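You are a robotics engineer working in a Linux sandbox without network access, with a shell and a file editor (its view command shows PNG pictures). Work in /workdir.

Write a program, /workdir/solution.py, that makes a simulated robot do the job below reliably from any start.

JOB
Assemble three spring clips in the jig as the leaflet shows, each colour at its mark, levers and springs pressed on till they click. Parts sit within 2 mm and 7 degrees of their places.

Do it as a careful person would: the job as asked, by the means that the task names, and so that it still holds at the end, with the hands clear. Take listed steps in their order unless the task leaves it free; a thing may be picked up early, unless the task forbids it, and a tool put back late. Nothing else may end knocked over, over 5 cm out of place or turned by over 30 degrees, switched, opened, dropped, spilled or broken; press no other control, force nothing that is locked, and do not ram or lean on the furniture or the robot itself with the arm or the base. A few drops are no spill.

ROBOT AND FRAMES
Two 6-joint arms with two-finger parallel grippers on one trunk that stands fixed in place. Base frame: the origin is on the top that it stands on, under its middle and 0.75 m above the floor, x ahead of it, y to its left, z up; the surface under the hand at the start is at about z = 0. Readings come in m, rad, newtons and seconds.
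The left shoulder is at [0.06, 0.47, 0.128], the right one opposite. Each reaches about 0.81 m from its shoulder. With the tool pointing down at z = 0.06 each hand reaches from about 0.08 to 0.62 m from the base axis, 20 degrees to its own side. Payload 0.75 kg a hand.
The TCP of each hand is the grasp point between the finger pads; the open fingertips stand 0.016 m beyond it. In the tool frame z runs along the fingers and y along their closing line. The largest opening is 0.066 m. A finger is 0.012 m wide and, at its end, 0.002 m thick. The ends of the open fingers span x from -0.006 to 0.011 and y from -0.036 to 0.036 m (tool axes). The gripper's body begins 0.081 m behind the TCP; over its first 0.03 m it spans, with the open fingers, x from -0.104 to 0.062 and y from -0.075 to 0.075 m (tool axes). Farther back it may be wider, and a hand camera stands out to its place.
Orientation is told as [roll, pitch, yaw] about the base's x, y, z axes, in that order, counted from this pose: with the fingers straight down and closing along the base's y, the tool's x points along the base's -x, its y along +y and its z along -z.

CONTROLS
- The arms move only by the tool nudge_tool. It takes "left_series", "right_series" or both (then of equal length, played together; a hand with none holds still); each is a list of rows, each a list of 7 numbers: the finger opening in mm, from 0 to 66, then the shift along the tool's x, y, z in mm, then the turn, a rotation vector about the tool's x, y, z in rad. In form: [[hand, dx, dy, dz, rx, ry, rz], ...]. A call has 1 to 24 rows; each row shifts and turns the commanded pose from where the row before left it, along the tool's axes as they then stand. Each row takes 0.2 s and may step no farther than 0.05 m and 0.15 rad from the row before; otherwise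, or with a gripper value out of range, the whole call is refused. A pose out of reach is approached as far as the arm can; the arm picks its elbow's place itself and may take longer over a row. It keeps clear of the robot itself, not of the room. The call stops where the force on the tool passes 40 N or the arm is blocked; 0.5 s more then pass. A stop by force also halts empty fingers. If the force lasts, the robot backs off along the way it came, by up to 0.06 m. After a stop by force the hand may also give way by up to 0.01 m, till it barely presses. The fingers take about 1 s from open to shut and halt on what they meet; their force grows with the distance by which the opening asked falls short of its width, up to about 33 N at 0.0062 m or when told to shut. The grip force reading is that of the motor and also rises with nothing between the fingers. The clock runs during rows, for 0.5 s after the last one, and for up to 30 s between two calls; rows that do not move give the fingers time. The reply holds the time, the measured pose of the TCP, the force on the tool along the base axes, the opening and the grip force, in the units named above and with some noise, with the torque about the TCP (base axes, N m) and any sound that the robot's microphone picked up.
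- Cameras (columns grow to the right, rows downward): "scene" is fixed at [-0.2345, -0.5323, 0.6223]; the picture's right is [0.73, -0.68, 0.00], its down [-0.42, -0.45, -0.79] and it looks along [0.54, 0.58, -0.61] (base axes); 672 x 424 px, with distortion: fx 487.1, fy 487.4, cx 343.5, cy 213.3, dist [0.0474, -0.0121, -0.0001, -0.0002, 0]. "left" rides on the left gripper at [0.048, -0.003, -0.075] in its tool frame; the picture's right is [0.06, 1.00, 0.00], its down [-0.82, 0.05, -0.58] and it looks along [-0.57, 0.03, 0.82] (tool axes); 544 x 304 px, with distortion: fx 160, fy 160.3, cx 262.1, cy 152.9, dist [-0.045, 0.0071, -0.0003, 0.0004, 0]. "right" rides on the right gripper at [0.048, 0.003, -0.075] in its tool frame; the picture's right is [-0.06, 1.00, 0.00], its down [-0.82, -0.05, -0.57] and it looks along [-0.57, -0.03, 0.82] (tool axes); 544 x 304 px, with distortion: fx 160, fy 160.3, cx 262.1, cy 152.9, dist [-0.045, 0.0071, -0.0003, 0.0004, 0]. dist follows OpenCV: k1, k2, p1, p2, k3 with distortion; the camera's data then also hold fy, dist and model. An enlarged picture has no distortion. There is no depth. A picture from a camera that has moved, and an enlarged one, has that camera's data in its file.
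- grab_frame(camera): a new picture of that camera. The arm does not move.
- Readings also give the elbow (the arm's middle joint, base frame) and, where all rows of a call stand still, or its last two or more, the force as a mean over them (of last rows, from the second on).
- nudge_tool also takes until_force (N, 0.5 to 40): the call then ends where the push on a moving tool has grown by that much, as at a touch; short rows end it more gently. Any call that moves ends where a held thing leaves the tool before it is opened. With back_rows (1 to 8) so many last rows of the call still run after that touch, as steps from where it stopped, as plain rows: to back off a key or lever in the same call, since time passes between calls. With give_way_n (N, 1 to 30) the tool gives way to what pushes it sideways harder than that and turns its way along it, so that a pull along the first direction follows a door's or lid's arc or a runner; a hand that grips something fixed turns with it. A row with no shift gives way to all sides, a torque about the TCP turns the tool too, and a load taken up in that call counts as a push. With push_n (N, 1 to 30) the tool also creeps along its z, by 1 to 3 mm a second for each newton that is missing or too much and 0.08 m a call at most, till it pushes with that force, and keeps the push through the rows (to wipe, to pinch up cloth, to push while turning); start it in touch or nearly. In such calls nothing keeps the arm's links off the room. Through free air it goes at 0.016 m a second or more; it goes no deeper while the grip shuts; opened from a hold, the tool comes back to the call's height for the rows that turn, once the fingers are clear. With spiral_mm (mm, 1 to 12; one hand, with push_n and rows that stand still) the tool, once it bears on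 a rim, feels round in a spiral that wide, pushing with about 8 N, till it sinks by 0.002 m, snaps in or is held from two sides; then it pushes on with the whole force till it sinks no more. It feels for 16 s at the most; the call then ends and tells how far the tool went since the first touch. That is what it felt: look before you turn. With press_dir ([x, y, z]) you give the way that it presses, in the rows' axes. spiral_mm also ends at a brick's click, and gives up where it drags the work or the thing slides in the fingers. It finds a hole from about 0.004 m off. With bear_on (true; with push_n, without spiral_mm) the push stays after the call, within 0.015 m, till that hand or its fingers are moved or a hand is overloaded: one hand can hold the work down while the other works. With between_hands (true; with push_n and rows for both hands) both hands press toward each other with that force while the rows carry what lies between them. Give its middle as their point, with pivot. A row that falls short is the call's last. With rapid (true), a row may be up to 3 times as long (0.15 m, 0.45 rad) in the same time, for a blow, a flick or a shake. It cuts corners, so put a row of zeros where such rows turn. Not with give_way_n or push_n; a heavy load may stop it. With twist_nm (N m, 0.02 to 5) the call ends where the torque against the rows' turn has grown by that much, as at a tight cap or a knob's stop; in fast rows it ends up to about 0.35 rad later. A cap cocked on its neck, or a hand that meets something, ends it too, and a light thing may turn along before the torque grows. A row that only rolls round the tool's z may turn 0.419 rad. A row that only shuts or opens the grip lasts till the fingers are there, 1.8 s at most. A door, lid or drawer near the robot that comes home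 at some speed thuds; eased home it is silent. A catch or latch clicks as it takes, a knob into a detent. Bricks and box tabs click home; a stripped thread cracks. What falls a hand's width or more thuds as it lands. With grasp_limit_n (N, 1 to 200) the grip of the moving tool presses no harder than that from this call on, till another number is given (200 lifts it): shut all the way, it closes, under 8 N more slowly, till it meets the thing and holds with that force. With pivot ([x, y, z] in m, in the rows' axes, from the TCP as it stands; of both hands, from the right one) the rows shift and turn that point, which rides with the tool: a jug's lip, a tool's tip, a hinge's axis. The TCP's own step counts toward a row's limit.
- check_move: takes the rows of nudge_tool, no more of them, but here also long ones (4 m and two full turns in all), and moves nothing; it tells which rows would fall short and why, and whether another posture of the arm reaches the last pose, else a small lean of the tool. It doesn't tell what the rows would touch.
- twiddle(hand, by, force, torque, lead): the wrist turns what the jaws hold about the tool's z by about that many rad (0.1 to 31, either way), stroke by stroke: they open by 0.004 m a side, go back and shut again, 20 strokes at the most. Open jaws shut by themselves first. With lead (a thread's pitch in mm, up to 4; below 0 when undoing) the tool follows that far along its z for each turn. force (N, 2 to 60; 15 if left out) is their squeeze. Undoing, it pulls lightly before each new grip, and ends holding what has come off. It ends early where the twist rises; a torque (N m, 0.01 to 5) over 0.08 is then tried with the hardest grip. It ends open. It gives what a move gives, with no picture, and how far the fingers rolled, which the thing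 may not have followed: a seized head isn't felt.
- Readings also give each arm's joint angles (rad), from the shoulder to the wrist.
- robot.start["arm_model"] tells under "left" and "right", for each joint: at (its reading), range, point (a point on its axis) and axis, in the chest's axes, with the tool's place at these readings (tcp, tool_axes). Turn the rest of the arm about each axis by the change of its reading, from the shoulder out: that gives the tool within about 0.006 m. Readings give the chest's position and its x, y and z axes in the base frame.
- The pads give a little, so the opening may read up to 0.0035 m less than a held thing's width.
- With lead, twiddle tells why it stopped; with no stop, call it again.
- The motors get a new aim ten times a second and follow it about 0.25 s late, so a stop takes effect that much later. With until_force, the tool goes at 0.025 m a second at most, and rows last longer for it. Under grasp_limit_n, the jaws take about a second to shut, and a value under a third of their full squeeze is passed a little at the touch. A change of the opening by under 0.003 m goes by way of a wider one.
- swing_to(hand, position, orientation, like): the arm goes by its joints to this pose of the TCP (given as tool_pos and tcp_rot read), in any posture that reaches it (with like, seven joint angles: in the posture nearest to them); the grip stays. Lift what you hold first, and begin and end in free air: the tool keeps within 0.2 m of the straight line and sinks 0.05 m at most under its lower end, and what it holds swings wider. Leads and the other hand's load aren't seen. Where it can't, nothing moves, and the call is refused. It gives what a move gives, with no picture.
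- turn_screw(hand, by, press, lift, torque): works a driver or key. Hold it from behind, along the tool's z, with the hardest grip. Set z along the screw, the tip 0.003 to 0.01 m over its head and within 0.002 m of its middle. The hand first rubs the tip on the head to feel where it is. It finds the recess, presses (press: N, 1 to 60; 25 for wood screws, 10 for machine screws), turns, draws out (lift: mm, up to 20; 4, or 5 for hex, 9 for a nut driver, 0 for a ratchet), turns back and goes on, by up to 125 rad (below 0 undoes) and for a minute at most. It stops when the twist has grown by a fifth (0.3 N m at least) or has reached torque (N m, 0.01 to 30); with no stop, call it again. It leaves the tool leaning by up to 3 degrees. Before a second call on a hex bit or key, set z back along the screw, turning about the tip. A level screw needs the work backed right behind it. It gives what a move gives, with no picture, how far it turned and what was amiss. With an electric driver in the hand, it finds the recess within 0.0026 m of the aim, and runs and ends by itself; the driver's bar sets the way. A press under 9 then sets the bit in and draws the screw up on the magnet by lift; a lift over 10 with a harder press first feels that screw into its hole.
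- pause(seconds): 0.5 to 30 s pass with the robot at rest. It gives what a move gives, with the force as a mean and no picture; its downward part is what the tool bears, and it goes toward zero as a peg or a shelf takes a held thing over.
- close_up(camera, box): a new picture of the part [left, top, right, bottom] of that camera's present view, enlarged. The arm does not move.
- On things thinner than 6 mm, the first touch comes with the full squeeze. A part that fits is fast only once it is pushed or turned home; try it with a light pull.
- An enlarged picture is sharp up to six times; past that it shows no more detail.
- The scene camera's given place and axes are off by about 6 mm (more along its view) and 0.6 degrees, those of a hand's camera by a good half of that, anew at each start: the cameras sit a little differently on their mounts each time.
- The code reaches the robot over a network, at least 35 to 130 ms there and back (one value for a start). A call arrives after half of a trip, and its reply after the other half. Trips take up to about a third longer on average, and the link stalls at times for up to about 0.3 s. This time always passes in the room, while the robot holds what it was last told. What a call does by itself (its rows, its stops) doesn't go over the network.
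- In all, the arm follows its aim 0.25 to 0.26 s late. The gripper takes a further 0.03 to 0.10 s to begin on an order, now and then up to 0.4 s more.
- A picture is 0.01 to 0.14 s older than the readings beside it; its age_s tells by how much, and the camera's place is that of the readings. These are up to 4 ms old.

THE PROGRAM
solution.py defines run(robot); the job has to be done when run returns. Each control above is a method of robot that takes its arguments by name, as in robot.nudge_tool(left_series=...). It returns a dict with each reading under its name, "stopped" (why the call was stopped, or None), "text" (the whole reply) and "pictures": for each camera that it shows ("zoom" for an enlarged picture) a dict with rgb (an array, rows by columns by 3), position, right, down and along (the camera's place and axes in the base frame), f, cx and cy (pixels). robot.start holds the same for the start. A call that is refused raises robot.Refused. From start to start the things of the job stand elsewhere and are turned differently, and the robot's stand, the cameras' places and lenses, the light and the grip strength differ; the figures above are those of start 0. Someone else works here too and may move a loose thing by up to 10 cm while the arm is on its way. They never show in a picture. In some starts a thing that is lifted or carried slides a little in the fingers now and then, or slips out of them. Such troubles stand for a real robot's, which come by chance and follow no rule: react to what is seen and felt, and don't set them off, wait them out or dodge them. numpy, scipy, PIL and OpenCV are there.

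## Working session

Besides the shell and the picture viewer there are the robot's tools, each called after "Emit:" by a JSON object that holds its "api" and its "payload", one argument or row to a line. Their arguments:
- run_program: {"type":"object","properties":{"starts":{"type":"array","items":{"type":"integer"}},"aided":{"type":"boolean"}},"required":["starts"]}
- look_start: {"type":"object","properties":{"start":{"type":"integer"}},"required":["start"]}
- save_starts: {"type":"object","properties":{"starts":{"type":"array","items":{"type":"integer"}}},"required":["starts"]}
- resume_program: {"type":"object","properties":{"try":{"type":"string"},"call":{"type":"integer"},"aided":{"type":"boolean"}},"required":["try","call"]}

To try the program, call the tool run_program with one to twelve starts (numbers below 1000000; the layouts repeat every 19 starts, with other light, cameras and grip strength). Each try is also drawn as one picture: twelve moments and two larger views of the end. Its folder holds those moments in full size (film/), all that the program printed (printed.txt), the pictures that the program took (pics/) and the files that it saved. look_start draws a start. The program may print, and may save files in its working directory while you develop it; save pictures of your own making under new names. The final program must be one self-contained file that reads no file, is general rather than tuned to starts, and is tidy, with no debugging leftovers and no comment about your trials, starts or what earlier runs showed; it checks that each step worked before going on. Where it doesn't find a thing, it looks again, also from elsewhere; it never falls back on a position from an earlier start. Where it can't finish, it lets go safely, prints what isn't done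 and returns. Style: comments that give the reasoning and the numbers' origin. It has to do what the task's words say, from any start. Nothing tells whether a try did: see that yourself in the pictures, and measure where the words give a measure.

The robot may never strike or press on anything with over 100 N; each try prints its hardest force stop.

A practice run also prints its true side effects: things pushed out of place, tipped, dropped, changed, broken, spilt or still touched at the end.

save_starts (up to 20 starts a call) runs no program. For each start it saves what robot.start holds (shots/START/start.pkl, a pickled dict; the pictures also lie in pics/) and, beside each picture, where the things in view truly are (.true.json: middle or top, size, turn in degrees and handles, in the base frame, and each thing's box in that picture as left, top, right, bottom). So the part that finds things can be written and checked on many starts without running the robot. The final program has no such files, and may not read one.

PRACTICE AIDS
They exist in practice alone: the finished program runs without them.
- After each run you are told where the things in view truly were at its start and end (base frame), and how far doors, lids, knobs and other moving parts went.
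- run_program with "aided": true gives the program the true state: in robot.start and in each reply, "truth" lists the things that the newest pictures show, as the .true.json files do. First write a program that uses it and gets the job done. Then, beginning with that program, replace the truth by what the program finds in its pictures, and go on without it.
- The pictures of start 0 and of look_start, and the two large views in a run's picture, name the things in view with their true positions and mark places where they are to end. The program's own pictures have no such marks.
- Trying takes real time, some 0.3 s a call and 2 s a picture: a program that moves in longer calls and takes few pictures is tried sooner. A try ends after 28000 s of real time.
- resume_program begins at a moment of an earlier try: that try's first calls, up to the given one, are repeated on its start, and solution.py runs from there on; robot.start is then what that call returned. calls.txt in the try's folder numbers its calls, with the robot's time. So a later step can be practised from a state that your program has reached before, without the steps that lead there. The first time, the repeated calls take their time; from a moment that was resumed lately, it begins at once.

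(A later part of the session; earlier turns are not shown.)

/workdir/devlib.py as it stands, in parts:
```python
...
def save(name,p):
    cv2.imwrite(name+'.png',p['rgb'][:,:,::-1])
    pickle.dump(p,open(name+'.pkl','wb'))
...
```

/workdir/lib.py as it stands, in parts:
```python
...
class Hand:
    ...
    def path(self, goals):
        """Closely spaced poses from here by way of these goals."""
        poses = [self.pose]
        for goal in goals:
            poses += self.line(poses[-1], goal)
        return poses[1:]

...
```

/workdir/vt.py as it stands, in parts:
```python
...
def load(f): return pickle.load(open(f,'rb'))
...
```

View /workdir/v/end047.png

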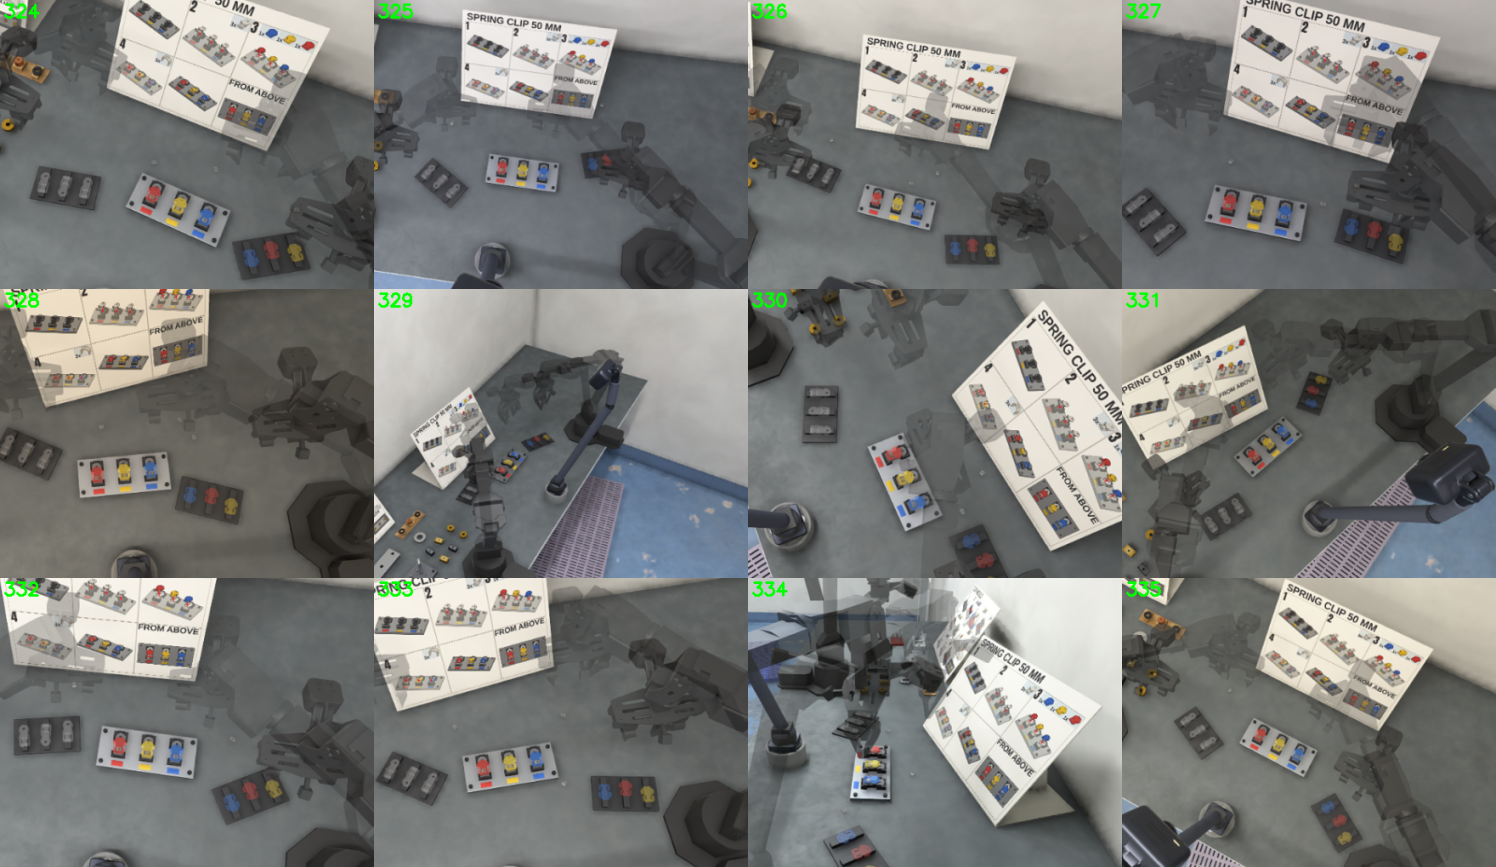

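```bash
cd /workdir && md5sum solution.py && wc -l solution.py && python -c "import ast;ast.parse(open('solution.py').read());print('parses')" && grep -nE "open\(|pickle|truth|imwrite|\.save\(|np\.load|json" solution.py; grep -n "print(" solution.py; ls; ls -d */ | head -30; find . -maxdepth 2 -name '*047*' | head -20
```

```text
c59b89124639513503399169401dcf4f  solution.py
1595 solution.py
parses
849:    def in_open(middle):
859:            elif width >= 17 and 28 < length < 52 and in_open(middle):
865:        if 16 < width < 38 and 38 < length < 66 and in_open(middle):
870:        if 5 < width < 22 and 8 < length < 28 and in_open(middle):
1595:    print('Not done: ' + '; '.join(undone) if undone else 'All three clips are assembled.')
__pycache__
an1.py
an10.py
an2.py
an3.py
an4.py
an5.py
an6.py
an7.py
an8.py
an9.py
both.py
build.sh
cases.py
dev.py
devlib.py
ed.py
exp.py
exp2.py
exp_drop.py
exp_post.py
exp_res.py
exp_skew.py
exp_yaw.py
gaps.py
getsurv.py
jigfit.pkl
lib.py
m_base.py
m_fing.py
m_jig.py
m_lever.py
m_spr.py
mont.py
moved.py
mv.py
pics
plot.py
q.py
runs
shots
showcall.py
solution.py
src
src_v1
src_v2
src_v3
src_v4
src_v5
src_v6
src_v7
src_v8
start0
t_cam.py
t_cam2.py
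t_drift.py
t_fing.py
t_fric.py
t_fric2.py
t_fric3.py
t_hunt.py
t_ins.py
t_ins2.py
t_jig.py
t_lay.py
t_leaf.py
t_leaf2.py
t_map.py
t_push.py
t_q.py
t_rec.py
t_same.py
t_sat.py
t_set.py
t_sight.py
t_spr.py
t_st.py
t_surv.py
t_tilt.py
t_y.py
tri.sh
v
vt.py
__pycache__/
pics/
runs/
shots/
src/
src_v1/
src_v2/
src_v3/
src_v4/
src_v5/
src_v6/
src_v7/
src_v8/
start0/
v/
./v/end047.png
./runs/047_start328
./runs/047_start330
./runs/047_start324
./runs/047_start325
./runs/047_start329
./runs/047_start334
./runs/047_start331
./runs/047_start326
./runs/047_start327
./runs/047_start333
./runs/047_start335
./runs/047_start332
```

```bash
cd /workdir && ls runs/047_start329 && for d in runs/047_start*; do echo "$d calls=$(wc -l < $d/calls.txt) | $(cat $d/printed.txt | tr '\n' ' ')"; done; head -30 runs/047_start329/calls.txt | cut -c1-220; tail -3 runs/047_start329/calls.txt | cut -c1-220; grep -ciE "thud|left the tool|leaves|slip" runs/047_start*/calls.txt
```

```text
calls.txt
film
film.png
pics
printed.txt
solution.py
runs/047_start324 calls=482 | All three clips are assembled. 
runs/047_start325 calls=512 | All three clips are assembled. 
runs/047_start326 calls=503 | All three clips are assembled. 
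runs/047_start327 calls=434 | All three clips are assembled. 
runs/047_start328 calls=502 | All three clips are assembled. 
runs/047_start329 calls=576 | All three clips are assembled. 
runs/047_start330 calls=466 | All three clips are assembled. 
runs/047_start331 calls=579 | All three clips are assembled. 
runs/047_start332 calls=446 | All three clips are assembled. 
runs/047_start333 calls=499 | All three clips are assembled. 
runs/047_start334 calls=516 | All three clips are assembled. 
runs/047_start335 calls=565 | All three clips are assembled. 
1 0.8 s swing_to
2 3.2 s nudge_tool
3 4.9 s nudge_tool
4 5.0 s close_up
5 5.9 s swing_to
6 8.3 s nudge_tool
7 10.0 s nudge_tool
8 10.1 s close_up
9 12.4 s nudge_tool
10 12.4 s close_up
11 14.5 s nudge_tool
12 14.6 s close_up
13 16.9 s nudge_tool
14 17.0 s close_up
15 19.6 s nudge_tool
16 21.8 s nudge_tool
17 21.8 s close_up
18 23.9 s nudge_tool
19 24.0 s close_up
20 26.3 s nudge_tool
21 26.3 s close_up
22 29.7 s nudge_tool
23 29.8 s close_up
24 34.0 s nudge_tool
25 38.1 s nudge_tool
26 38.2 s close_up
27 39.9 s swing_to
28 42.5 s nudge_tool
29 42.5 s close_up
30 43.1 s close_up
574 795.9 s nudge_tool
575 795.9 s close_up
576 801.1 s nudge_tool
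runs/047_start324/calls.txt:0
runs/047_start325/calls.txt:0
runs/047_start326/calls.txt:0
runs/047_start327/calls.txt:0
runs/047_start328/calls.txt:0
runs/047_start329/calls.txt:0
runs/047_start330/calls.txt:0
runs/047_start331/calls.txt:0
runs/047_start332/calls.txt:0
runs/047_start333/calls.txt:0
runs/047_start334/calls.txt:0
runs/047_start335/calls.txt:0
```

```bash
cd /workdir && sed -n 1230,1595p solution.py
```

```text
        self.leaflet = leaflet_near(view, hand, pose[:2, 3])
        # The gripper's motor stands out along its x: far out it had better face the robot, and
        # near by face away. Halfway out is about 330 mm.
        poses = sorted((pose @ flat(yaw=yaw) for yaw in part.turns),
                       key=lambda pose: pose[0, 0] * (pose[0, 3] - 330))
        inward = min(hand.pivots[1, :2] - pose[:2, 3], -pose[:2, 3], key=norm)
        margin = flat(*inward / norm(inward) * (6 + 2 * len(self.troubles)))
        for option in sorted(((pose, *grasp) for grasp in GRASPS for pose in poses), key=cost):
            goal = margin @ option[0] @ part.hold(*option[1:])
            hand.opening = part.span(option[1]) + 12
            if hand.clear(*self.route(hand, hand.feasible(raised(goal, 45))), hand.feasible(goal)):
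                return option
        raise Trouble(f'the {part.name} lies too close to the robot')

    def approach(self, hand, part, pose, grasp):
        """Bring the open fingers round the part, by sight; returns its pose as last seen."""
        self.travel(hand, hand.feasible(pose @ raised(grasp, 30)))
        for _ in range(3):   # come down only from straight above, or a finger lands on the part
            pose = self.refind(hand, part, pose, 14)
            above = hand.feasible(pose @ raised(grasp, 26))
            if norm((above - hand.pose)[:2, 3]) < 5:
                break
            hand.move(above)
        hand.move(*[hand.feasible(pose @ raised(grasp, height)) for height in (16, 8)])
        for reach in (5, 3, 3, 3, 3):
            pose = self.refind(hand, part, pose, reach)
            goal = hand.feasible(pose @ grasp)
            if (abs(put(inv(goal), hand.pose[:3, 3])) < (1.2, 1.5, 0.9)).all():
                break
            if not hand.settle(goal, (0.8, 1.0, 0.5)) and hand.bears:
                raise Trouble(f'a finger has landed on something beside the {part.name}')
            hand.relax()
        # Half a lever's thickness too high would leave the pads too little to hold.
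        if (abs(put(inv(goal), hand.pose[:3, 3])) > (2.5, 3, 1.8)).any():
            raise Trouble(f'the hand does not get to the {part.name}')
        return pose

    def pick(self, hand, part, pose):
        """Grasp the part, check its width between the fingers, and lift it."""
        pose, quarters, pitch = self.choose_grasp(hand, part, pose)
        grasp, width = part.hold(quarters, pitch), part.span(quarters)
        if pose[2, 3] < 8 or self.strayed(part, pose[:2, 3]):
            # No rib leaves room below it for the fingertips, which reach 5 mm either way along x.
            grasp = raised(grasp, max(1.2 + 5 * abs(np.sin(pitch)) - grasp[2, 3], 0))
        pose = self.approach(hand, part, pose, grasp)
        hand.grip(0)
        if abs(hand.gap - width + 1) > 3:   # the pads give by about 1 mm
            self.misses.append((quarters, pitch))
            self.let_go(hand, width)
            raise Trouble(f'the {part.name} was not caught right')
        # The pads have centred it and turned it square: only its pitch, x and z stay as they were.
        square = flat(yaw=round(quarters) * np.pi / 2)
        held = inv(hand.pose) @ pose @ square
        held = frame(turn(turn_vector(held[:3, :3]) * (0, 1, 0)), held[:3, 3] * (1, 0, 1))
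        hand.held = held @ inv(square)
        hand.move(hand.leaning(raised(hand.pose, 20)))

    @staticmethod
    def let_go(hand, width):
        """Open by 3 mm a side, for there is little room in the jig, and rise."""
        hand.grip(width + 6)
        if hand.gap < width + 4.5:   # the gripper may be 0.4 s late
            hand.grip(width + 6)
        if hand.gap < width + 4.5:   # the fingers bear on something from inside, and would lift it
            hand.grip(max(hand.gap - 1, width + 0.8))
        hand.held = None
        hand.move(hand.leaning(raised(hand.pose, 22)))

    def set_down(self, hand, part):
        """Put the held part on a free spot of the table before the jig, where both hands reach."""
        def room(place):
            return min([60] + [norm(place[:2, 3] - at) for _, *at in self.seen])

        x, _, z = hand.jig[:3, 3]   # the jig's plate ends 52 mm before its middle
        place = max((flat(x - 105, y, z - NEST_FLOOR) for y in (0, 40, -40)), key=room)
        goal = hand.feasible(place @ inv(hand.held))
        self.travel(hand, raised(goal, 12))
        hand.settle(raised(goal, 5), (3, 3, 1.5))
        hand.clicked = False
        hand.press(5, 6)
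        self.let_go(hand, hand.gap + 1)
        self.seen += [(part.name, *place[:2, 3])] * 2

    def fetch(self, part, k):
        """Returns a hand that holds the part the usual way and reaches nest k.

        A part that only the other hand reaches, or only an odd grasp, goes by way of the table.
        """
        for hand in self.hands:
            hand.astray = True   # the reckoned aim drifts by some mrad in 100 calls: renew it
        for _ in range(3):
            hand, pose = self.locate(part, k)
            self.pick(hand, part, pose)
            if self.serves(hand, part, k) and norm(turn_vector(hand.held[:3, :3])) < 0.3:
                return hand
            self.set_down(hand, part)
        raise Trouble(f'the {part.name} does not get to a hand that reaches its nest')

    # Joining

    def assembly(self, k, without=0):
        """The jig with what is in it, but for the last so many parts of nest k.

        The other nests' parts only hide things: with their play they would bend the fit.
        """
        return sum((part.shape.at(pose) if n == k else part.shape.at(pose).solid()
                    for n, nest in enumerate(self.fitted)
                    for part, pose in nest[:len(nest) - without * (n == k)]), JIG)

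    def seat(self, part, k):
        """Where the next part of nest k belongs, in the jig's frame."""
        return (self.fitted[k][-1][1] if self.fitted[k] else NESTS[k]) @ part.seat

    def see_jig(self, hand, view, k, cover, reach):
        """Renew the jig's pose from a picture of nest k; returns it in the hand frame."""
        shape, spread = self.assembly(k), (4, 4, 4, 0.03, 0.03, 0.05)
        guess = inv(hand.pose) @ hand.jig
        jig, quality = view.fit(shape, guess, spread, cover)
        if reach > 8 or quality < GOOD:
            guesses = [guess @ NESTS[k] @ flat(z=z, yaw=yaw) @ inv(NESTS[k])
                       for z in (0, -5, 5) for yaw in (0, -0.04, 0.04)]
            fits = [view.fit(shape, start, spread, cover, radii=(9, 7, 5, 4, 3, 2, 2))
                    for start in view.hunt(shape, guesses, reach, cover, grain=0.7)[:3]]
            jig, quality = view.fit(shape, best_of(fits + [(jig, quality)])[0], spread, cover)
        # From close by little shows but black edges on black; then the last pose vouches for it.
        if quality < (FAIR if reach > 8 else POOR):
            raise Trouble('the nest does not show as it should')
        hand.learn_jig(jig)
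        return jig

    @staticmethod
    def see_held(hand, view, part):
        """Renew the held part's pose, for it may have slid, tipped or turned between the pads."""
        # The fingers hide a spring's legs, and without them its distance and tilt do not show.
        free = 0.0 if part is SPRING_PART else 1.0
        spread = (2, 1, 0.05 + 2 * free, 0.02, 0.005 + 0.1 * free, 0.1)
        fits = []
        for reach, tip, yaws in ((6, 0.1, (0,)), (14, 0.2, (0, -0.17, 0.17))):
            guesses = [hand.held @ frame(turn([0, pitch * free, yaw]), (0, 0, z * free))
                       for pitch in (0, -tip, tip) for yaw in yaws for z in (0, -2, 2)]
            fits.append(view.find(part.shape, guesses, reach, spread, hand.fingers()))
            if fits[-1][1] > GOOD + 0.1:   # slid along its length, it would still match fairly
                break
        held, quality = best_of(fits)
        if quality < FAIR:
            raise Trouble(f'the {part.name} does not show in the fingers')
        hand.held = held
        if (abs(inv(held) - part.grasp)[[0, 2], 3] > part.leeway).any() or tilt_of(held) > 0.35:
            raise Trouble(f'the {part.name} has slid too far in the fingers')

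    def sight(self, hand, part, k, reach):
        """One picture of the held part and its seat; returns the seat's pose in the hand frame."""
        if not hand.holding:
            raise Trouble(f'the {part.name} has slipped out')
        view = hand.look(put(hand.held, (-3, 0, -3)), part.zoom if reach < 8 else 2.6)
        self.see_held(hand, view, part)
        cover = hand.fingers() + part.shape.at(hand.held).solid()
        jig = self.see_jig(hand, view, k, cover, reach)
        if self.fitted[k]:   # what it goes on has some play in the nest
            below, pose = self.fitted[k][-1]
            cover += self.assembly(k, 1).at(jig).solid()
            seen, quality = view.fit(below.shape, jig @ pose, (0.3, 0.3, 0.01, 1e-4, 1e-4, 0.01),
                                     cover, radii=(3, 3, 2, 2))
            if quality > GOOD:
                return seen @ part.seat
            if quality < POOR:
                raise Trouble(f'the {below.name} no longer sits in its nest')
        return jig @ self.seat(part, k)

    def insert(self, hand, part, k):
        """Put the held part into what guides it, as far as it goes in the fingers, and let go.

        It hovers 1.8 mm over the entry till it is in line, and then sinks to 3 mm under it. A joint
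        that breaks loose on the way may shift it by more than the play: then it lands lightly on
        the rim, and is lifted for another go.
        """
        hand.clicked = False
        seated = hand.jig @ self.seat(part, k) @ inv(hand.held)
        self.travel(hand, hand.leaning(raised(seated, part.entry + 18)))
        stalls = 0
        for look in range(24):
            seat = self.sight(hand, part, k, 6 if look else 20)
            place = inv(seat) @ hand.held
            clearance = place[2, 3] - part.entry
            hover = flat(*-1.8 * hand.arc()) @ raised(hand.pose @ seat @ inv(hand.held), part.entry)
            if hand.clicked or part.started(place):
                if part is not SPRING_PART:   # with a spring the fingers would meet the lever
                    hand.press(place[2, 3], 4 if part is BASE_PART else 20)
                self.let_go(hand, part.width)
                return
            if clearance < 0.7:
                hand.move(raised(hand.pose, 3 - clearance))
            elif clearance > 7 or abs(place[:2, 3]).max() > 3:
                hand.settle(raised(hover, 2), (1.2, 1.2, 1.5))
            elif hand.settle(hover, (*part.play / 2, 0.9)):
                hand.sink(4.8)
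            elif stalls < 4:   # the joints are stuck off the mark: a small rise frees them
                stalls += 1
                hand.move(raised(hand.pose, 3))
            else:
                break
        raise Trouble(f'the {part.name} does not go in')

    def inspect(self, hand, part, k, reach=6):
        """From above nest k: the part's pose from its seat, or None if it has not started there."""
        hand.grip(50)
        seat = self.seat(part, k)
        jig = inv(hand.pose) @ hand.jig
        view = hand.look(put(jig @ seat, (0, 0, 3)), min(part.zoom, 4) if reach < 8 else 3)
        jig = self.see_jig(hand, view, k, hand.fingers() + part.shape.at(jig @ seat).solid(), reach)
        guesses = [jig @ seat @ flat(z=z, yaw=yaw)
                   for z in np.arange(0, part.entry + 1, 1.5) for yaw in (0, -0.08, 0.08)]
        # A spring that stands high looks much like one shifted along x, which its slots rule out.
        shift, slide = (0, 0.2) if part is SPRING_PART else (3, 1)
        pose, quality = view.find(part.shape, guesses, shift, (slide, 1, 3, 0.1, 0.1, 0.05),
                                  hand.fingers() + self.assembly(k).at(jig).solid())
        place = inv(jig @ seat) @ pose
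        there = quality > GOOD and part.shows(view, pose, hand.grey)
        return place if there and part.started(place) else None

    def square_up(self, hand, part, k):
        """Pinch a spring where it stands out of the lever, so that the pads turn it square."""
        rim = hand.jig @ self.seat(part, k) @ flat(x=part.grasp[0, 3], z=part.entry)
        hand.grip(part.width + 6)
        hand.move(raised(rim, 6))
        if hand.settle(raised(rim, 2), (1.0, 0.5, 0.8)):
            hand.press(2, 4)
            hand.grip(0)
        self.let_go(hand, part.width)

    def push_home(self, hand, part, k, place):
        """Press on the part with the shut fingertips; a lever or a spring, till it clicks."""
        top = (hand.jig @ self.seat(part, k) @ levelled(place)
               @ (flat(z=SPRING_HEIGHT) if part is SPRING_PART else flat(x=-2, z=3.6)))
        hand.grip(3)   # a little apart, they straddle the ridge of a spring
        hand.move(raised(top, 6))
        if hand.settle(raised(top, 2.5), (1.0, 0.7, 1.0)):
            # With the joints' friction, 26 N still reads under the 40 N at which the robot stops.
            hand.press(2.5 + place[2, 3], 8 if part is BASE_PART else 26)
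        hand.move(hand.leaning(raised(hand.pose, 20)))

    def finish(self, hand, part, k, place):
        """Press a part that has started till it is home, and note it as fitted."""
        # A loose spring can turn by 12 degrees in its slots, and by 2 more as it is pressed.
        for _ in range(3 * (part is SPRING_PART)):
            if place is not None and abs(yaw_of(place)) > np.radians(2.5) and not hand.clicked:
                self.square_up(hand, part, k)
                place = self.inspect(hand, part, k)
        for pushes in itertools.count():
            if place is None:
                raise Trouble(f'the {part.name} is not in its place')
            # A click tells that it is home. A base makes none, and one may have gone unheard.
            level = -1.5 < place[2, 3] < 0.9 and tilt_of(place) < 0.05
            if hand.clicked or (level and (part is BASE_PART or pushes >= 3)):
                break
            if pushes == 5:
                raise Trouble(f'the {part.name} does not go home')
            self.push_home(hand, part, k, place)
            place = self.inspect(hand, part, k)
        if abs(yaw_of(place)) > np.radians(7):   # as the job says
            raise Trouble(f'the {part.name} sits askew')
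        self.fitted[k].append((part, self.seat(part, k) @ flat(*place[:2, 3], 0, yaw_of(place))))

    # The whole job

    def recover(self, part, k):
        """After a trouble: free the hand and see how things stand, first of all in the nest."""
        hand = self.working
        where = hand.pose[:2, 3]
        hand.move(hand.leaning(raised(hand.pose, 15)))
        if hand.holding:
            self.set_down(hand, part)
            self.orient(hand)
            return
        if hand.held is not None or self.on_jig(where):
            # Most likely it lies right below, but the hand stops 0.25 s, or 30 mm, after a slip.
            self.strays += [(part.name, *where + offset) for offset in
                            ((0, 0), (0, 0), (35, 0), (-35, 0), (0, 35), (0, -35))]
        hand.held = None
        hand.opening = 50
        server = hand if self.serves(hand, part, k) else self.server(k)
        self.orient(server)
        seated = server.jig @ self.seat(part, k) @ part.grasp
        self.travel(server, server.leaning(raised(seated, 26)))
        place = self.inspect(server, part, k, 20)
        if place is not None:
            self.finish(server, part, k, place)
            return
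        self.forget(where, 120)   # someone may have moved it by up to 100 mm
        self.seen += [stray for stray in self.strays if stray not in self.seen]
        for x, y in where + [(40, -30), (40, 30), (-45, 0)]:
            self.glance(hand, hand.leaning(flat(np.clip(x, 85, 390), y, 210)))

    def fit(self, part, k):
        """Get the part home in nest k, starting again from what is seen after each trouble."""
        count, self.troubles, self.misses = len(self.fitted[k]), [], []
        for hand in self.hands:
            hand.clicked = False
        while len(self.troubles) < ATTEMPTS:
            try:
                if self.troubles:
                    self.recover(part, k)
                if len(self.fitted[k]) == count:
                    hand = self.fetch(part, k)
                    self.insert(hand, part, k)
                    self.finish(hand, part, k, self.inspect(hand, part, k))
                return
            except Trouble as trouble:
                self.troubles.append(trouble)
        raise self.troubles[-1]

    def prepare(self):
        """Calibrate the hand cameras, and find the jig and the parts."""
        for hand in self.hands:
            self.park(hand)
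            for x in (180, 260, 140, None):   # other ground behind the fingers for each look
                if hand.calibrate():
                    break
                if x is None:
                    raise Trouble(f'the {hand.side} camera does not show the fingers')
                hand.move(self.spot(hand, x, 230, 225))
        while self.colours is None:
            if self.surveys == len(SURVEYS):
                raise Trouble('the jig is not to be seen')
            self.survey()
        for hand, other in (self.hands, self.hands[::-1]):
            if hand.jig is None:
                hand.jig = other.jig
        for hand in self.in_turn():
            self.orient(hand)

    def work(self):
        """Follow the leaflet as far as it goes; returns what is not done."""
        undone = []
        for stage in range(3):
            for k in (0, 2, 1):   # the outer nests first: they have the least choice of hand
                part = [BASE_PART, LEVER_PARTS[self.colours[k]], SPRING_PART][stage]
                try:
                    if len(self.fitted[k]) < stage:
                        raise Trouble('what it goes on is missing')
                    self.fit(part, k)
                except Trouble as trouble:
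                    undone.append(f'the {part.name} at the {self.colours[k]} mark ({trouble})')
                    self.free(part)
        return undone

    def free(self, part):
        """Empty the working hand, on the table if it can get there."""
        hand = self.working
        for _ in range(3):
            with contextlib.suppress(Trouble):
                if hand and hand.holding:
                    self.set_down(hand, part)


def run(robot):
    job = Job(robot)
    try:
        job.prepare()
        undone = job.work()
    except Trouble as trouble:
        undone = [f'all three clips ({trouble})']
    if job.working:
        with contextlib.suppress(Trouble):
            job.park(job.working)
    print('Not done: ' + '; '.join(undone) if undone else 'All three clips are assembled.')
```

```bash
cd /workdir && cmp solution.py runs/047_start329/solution.py && echo same; ls runs/047_start329/pics | wc -l; ls runs/047_start329/pics | head -12; f=$(ls runs/047_start329/pics/*.json | sed -n 20p); echo $f; cat $f; echo; grep -n "def glance" -A22 solution.py; grep -n "def look" -A28 solution.py; grep -n "zoom" solution.py | head -20; awk '{print $4}' runs/047_start329/calls.txt | sort | uniq -c
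```

```text
same
248
000_left.json
000_left.png
000_right.json
000_right.png
000_scene.json
000_scene.png
004_zoom.json
004_zoom.png
009_zoom.json
009_zoom.png
012_zoom.json
012_zoom.png
runs/047_start329/pics/067_zoom.json
{"position": [0.2279, 0.0033, 0.116], "right": [-0.0703, 0.9974, 0.011], "down": [0.7809, 0.0481, 0.6227], "along": [0.6206, 0.0523, -0.7824], "f": 551.3, "cx": 288.5, "cy": 235.6, "age_s": 0.019}
1086:    def glance(self, hand, pose):
1087-        """Note what shows in a wide picture from this pose high up."""
1088-        hand.opening = 66
1089-        self.travel(hand, pose)
1090-        view = hand.look((-48, 0, -300), 2)   # straight below the camera
1091-        seen = sightings(view, hand)
1092-        found = jig_in(view, hand, seen)
1093-        if found and not any(self.fitted):
1094-            hand.learn_jig(found[0])
1095-            self.colours = found[1]
1096-        self.seen += seen
1097-
1098-    def survey(self):
1099-        """Look over all that the hands reach, each time from other places."""
1100-        self.seen = list(self.strays)   # what lies on the jig or on a part does not show from afar
1101-        dx, dy = SURVEYS[self.surveys % len(SURVEYS)]
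1102-        self.surveys += 1
1103-        for hand in self.in_turn():
1104-            for x, y, pitch in ((170, 120, 0), (290, 150, 0), (370, 170, 0.3)):
1105-                self.glance(hand, self.spot(hand, x + dx, y + dy, 230, pitch))
1106-
1107-    def orient(self, hand):
1108-        """Look at the jig from 90 mm. That teaches the arm how it leans before it comes close."""
725:    def look(self, point, zoom):
726-        """An enlarged picture round a point of the hand frame."""
727-        ray = put(inv(self.mount), point)
728-        size = np.array([544, 304])   # the hand cameras' format and lens, as stated
729-        half = size / zoom / 2
730-        middle = np.clip(160 * ray[:2] / ray[2] + [262, 153], half, size - half)
731-        corners = np.round(np.r_[middle - half, middle + half]).astype(int)
732-        reply = self.ask('close_up', camera=self.side, box=corners.tolist())
733-        return View(reply['pictures']['zoom'], self.mount)
734-
735-    def fingers(self):
736-        """The fingers as they hide things in a picture."""
737-        return finger_shape(self.gap, 0.4).solid()
738-
739-    def calibrate(self):
740-        """Find where the camera truly sits from how the fingers show; returns whether they did."""
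741-        self.grip(40)
742-        view, shape = self.look((0, 0, 8), 4), finger_shape(self.gap)
743-        guesses = view.hunt(shape, [flat(z=z) for z in (0, -3, 3, -6, 6, -9, 9, -12, 12)], 16)
744-        fits = [view.fit(shape, guess, (4, 4, 4, 0.005, 0.005, 0.005), radii=(8, 6, 4, 3, 2, 2))
745-                for guess in guesses[:3]]
746-        pose, quality = best_of(fits)
747-        if quality > GOOD:
748-            self.mount = inv(pose) @ self.mount
749-        return quality > GOOD
750-
751-
752-# --------------------------------------------------------------------------------------- survey
753-
725:    def look(self, point, zoom):
729:        half = size / zoom / 2
733:        return View(reply['pictures']['zoom'], self.mount)
957:    zoom: float         # of close looks at it
988:    seat=flat(), entry=4.7, play=np.array([2.0, 2.0]), zoom=3.5)
993:    seat=flat(x=-4.35, z=5.4), entry=5.9, play=np.array([1.1, 0.45]), zoom=4) for colour in HUES}
1000:    seat=flat(x=-8.42, z=-4.9), entry=8.5, play=np.array([0.8, 0.8]), zoom=5, turns=(0, np.pi))
1200:        view = hand.look(put(inv(hand.pose) @ pose, (0, 0, 3)), part.zoom if reach < 8 else 3.5)
1384:        view = hand.look(put(hand.held, (-3, 0, -3)), part.zoom if reach < 8 else 2.6)
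1438:        view = hand.look(put(jig @ seat, (0, 0, 3)), min(part.zoom, 4) if reach < 8 else 3)
     12 check_move
    121 close_up
    389 nudge_tool
     41 pause
     13 swing_to
```

```bash
cd /workdir && python - <<'E'
import glob,json,os,numpy as np
for d in sorted(glob.glob('runs/047_start*')):
    rows=[]
    for f in sorted(glob.glob(d+'/pics/*_zoom.json')):
        j=json.load(open(f)); rows.append((int(os.path.basename(f).split('_')[0]),j['f'],j['position'][2]))
    rows.sort()
    wide=[n for n,f,z in rows if z>0.24 and n>30]
    picks=open(d+'/calls.txt').read().count('check_move')
    print(d[-3:], 'pics',len(rows),'high wide views after the survey:',wide, 'check_move',picks)
    if d.endswith('329'): print(sorted({round(f) for _,f,_ in rows}))
E
```

```text
324 pics 110 high wide views after the survey: [371, 372, 437, 438, 484, 485] check_move 11
325 pics 115 high wide views after the survey: [228, 229, 268, 269, 313, 314, 358, 359, 422, 423, 470, 472, 474, 478, 480, 483, 486, 487] check_move 11
326 pics 116 high wide views after the survey: [36, 37, 72, 73, 156, 157, 363, 364, 440, 441, 490, 491] check_move 11
327 pics 105 high wide views after the survey: [201, 202, 237, 238, 291, 335, 336, 391, 392, 438, 439] check_move 10
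328 pics 112 high wide views after the survey: [35, 36, 119, 120, 388, 389, 440, 441, 496, 497] check_move 10
329 pics 121 high wide views after the survey: [35, 36, 92, 93, 166, 167, 376, 377, 445, 446, 539, 540] check_move 12
[270, 271, 272, 273, 301, 302, 401, 403, 404, 542, 545, 546, 547, 548, 549, 550, 551, 552, 553, 557, 627, 628, 629, 630, 631, 632, 789, 790, 796, 797, 798, 819, 822, 826]
330 pics 110 high wide views after the survey: [192, 193, 258, 260, 301, 302, 344, 345, 397, 398, 443, 444] check_move 11
331 pics 119 high wide views after the survey: [226, 227, 264, 265, 318, 319, 371, 372, 462, 463, 527, 528] check_move 12
332 pics 102 high wide views after the survey: [75, 76, 326, 327, 391, 392, 443, 444] check_move 10
333 pics 118 high wide views after the survey: [36, 37, 82, 83, 159, 160, 363, 364, 444, 446, 448, 451, 452] check_move 17
334 pics 107 high wide views after the survey: [456, 457] check_move 10
335 pics 123 high wide views after the survey: [88, 90, 92, 97, 99, 102, 421, 422, 479, 480, 539, 540] check_move 16
```

```bash
cd /workdir && cat > v/seg.py <<'E'
import glob,json,os,sys
from PIL import Image,ImageDraw
def seg(s,a,b,out):
    d=f'runs/047_start{s}'
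    fs=sorted((int(os.path.basename(f).split('_')[0]),f) for f in glob.glob(d+'/pics/*_zoom.png'))
    fs=[(n,f) for n,f in fs if a<=n<=b]
    W,H=400,230; cols=4; rows=(len(fs)+cols-1)//cols
    im=Image.new('RGB',(W*cols,H*rows))
    for i,(n,f) in enumerate(fs):
        j=json.load(open(f[:-3]+'json'))
        p=Image.open(f).convert('RGB').resize((W,H)); dr=ImageDraw.Draw(p)
        dr.rectangle((0,0,230,13),fill='black'); dr.text((2,1),f"{s} #{n} f{j['f']:.0f} {[round(1000*x) for x in j['position']]}",fill='yellow')
        im.paste(p,(W*(i%cols),H*(i//cols)))
    im.save(out)
seg(325,415,515,'v/s325.png'); seg(333,405,500,'v/s333.png'); seg(335,30,135,'v/s335.png')
E
python v/seg.py
```

```text
(no output)
```

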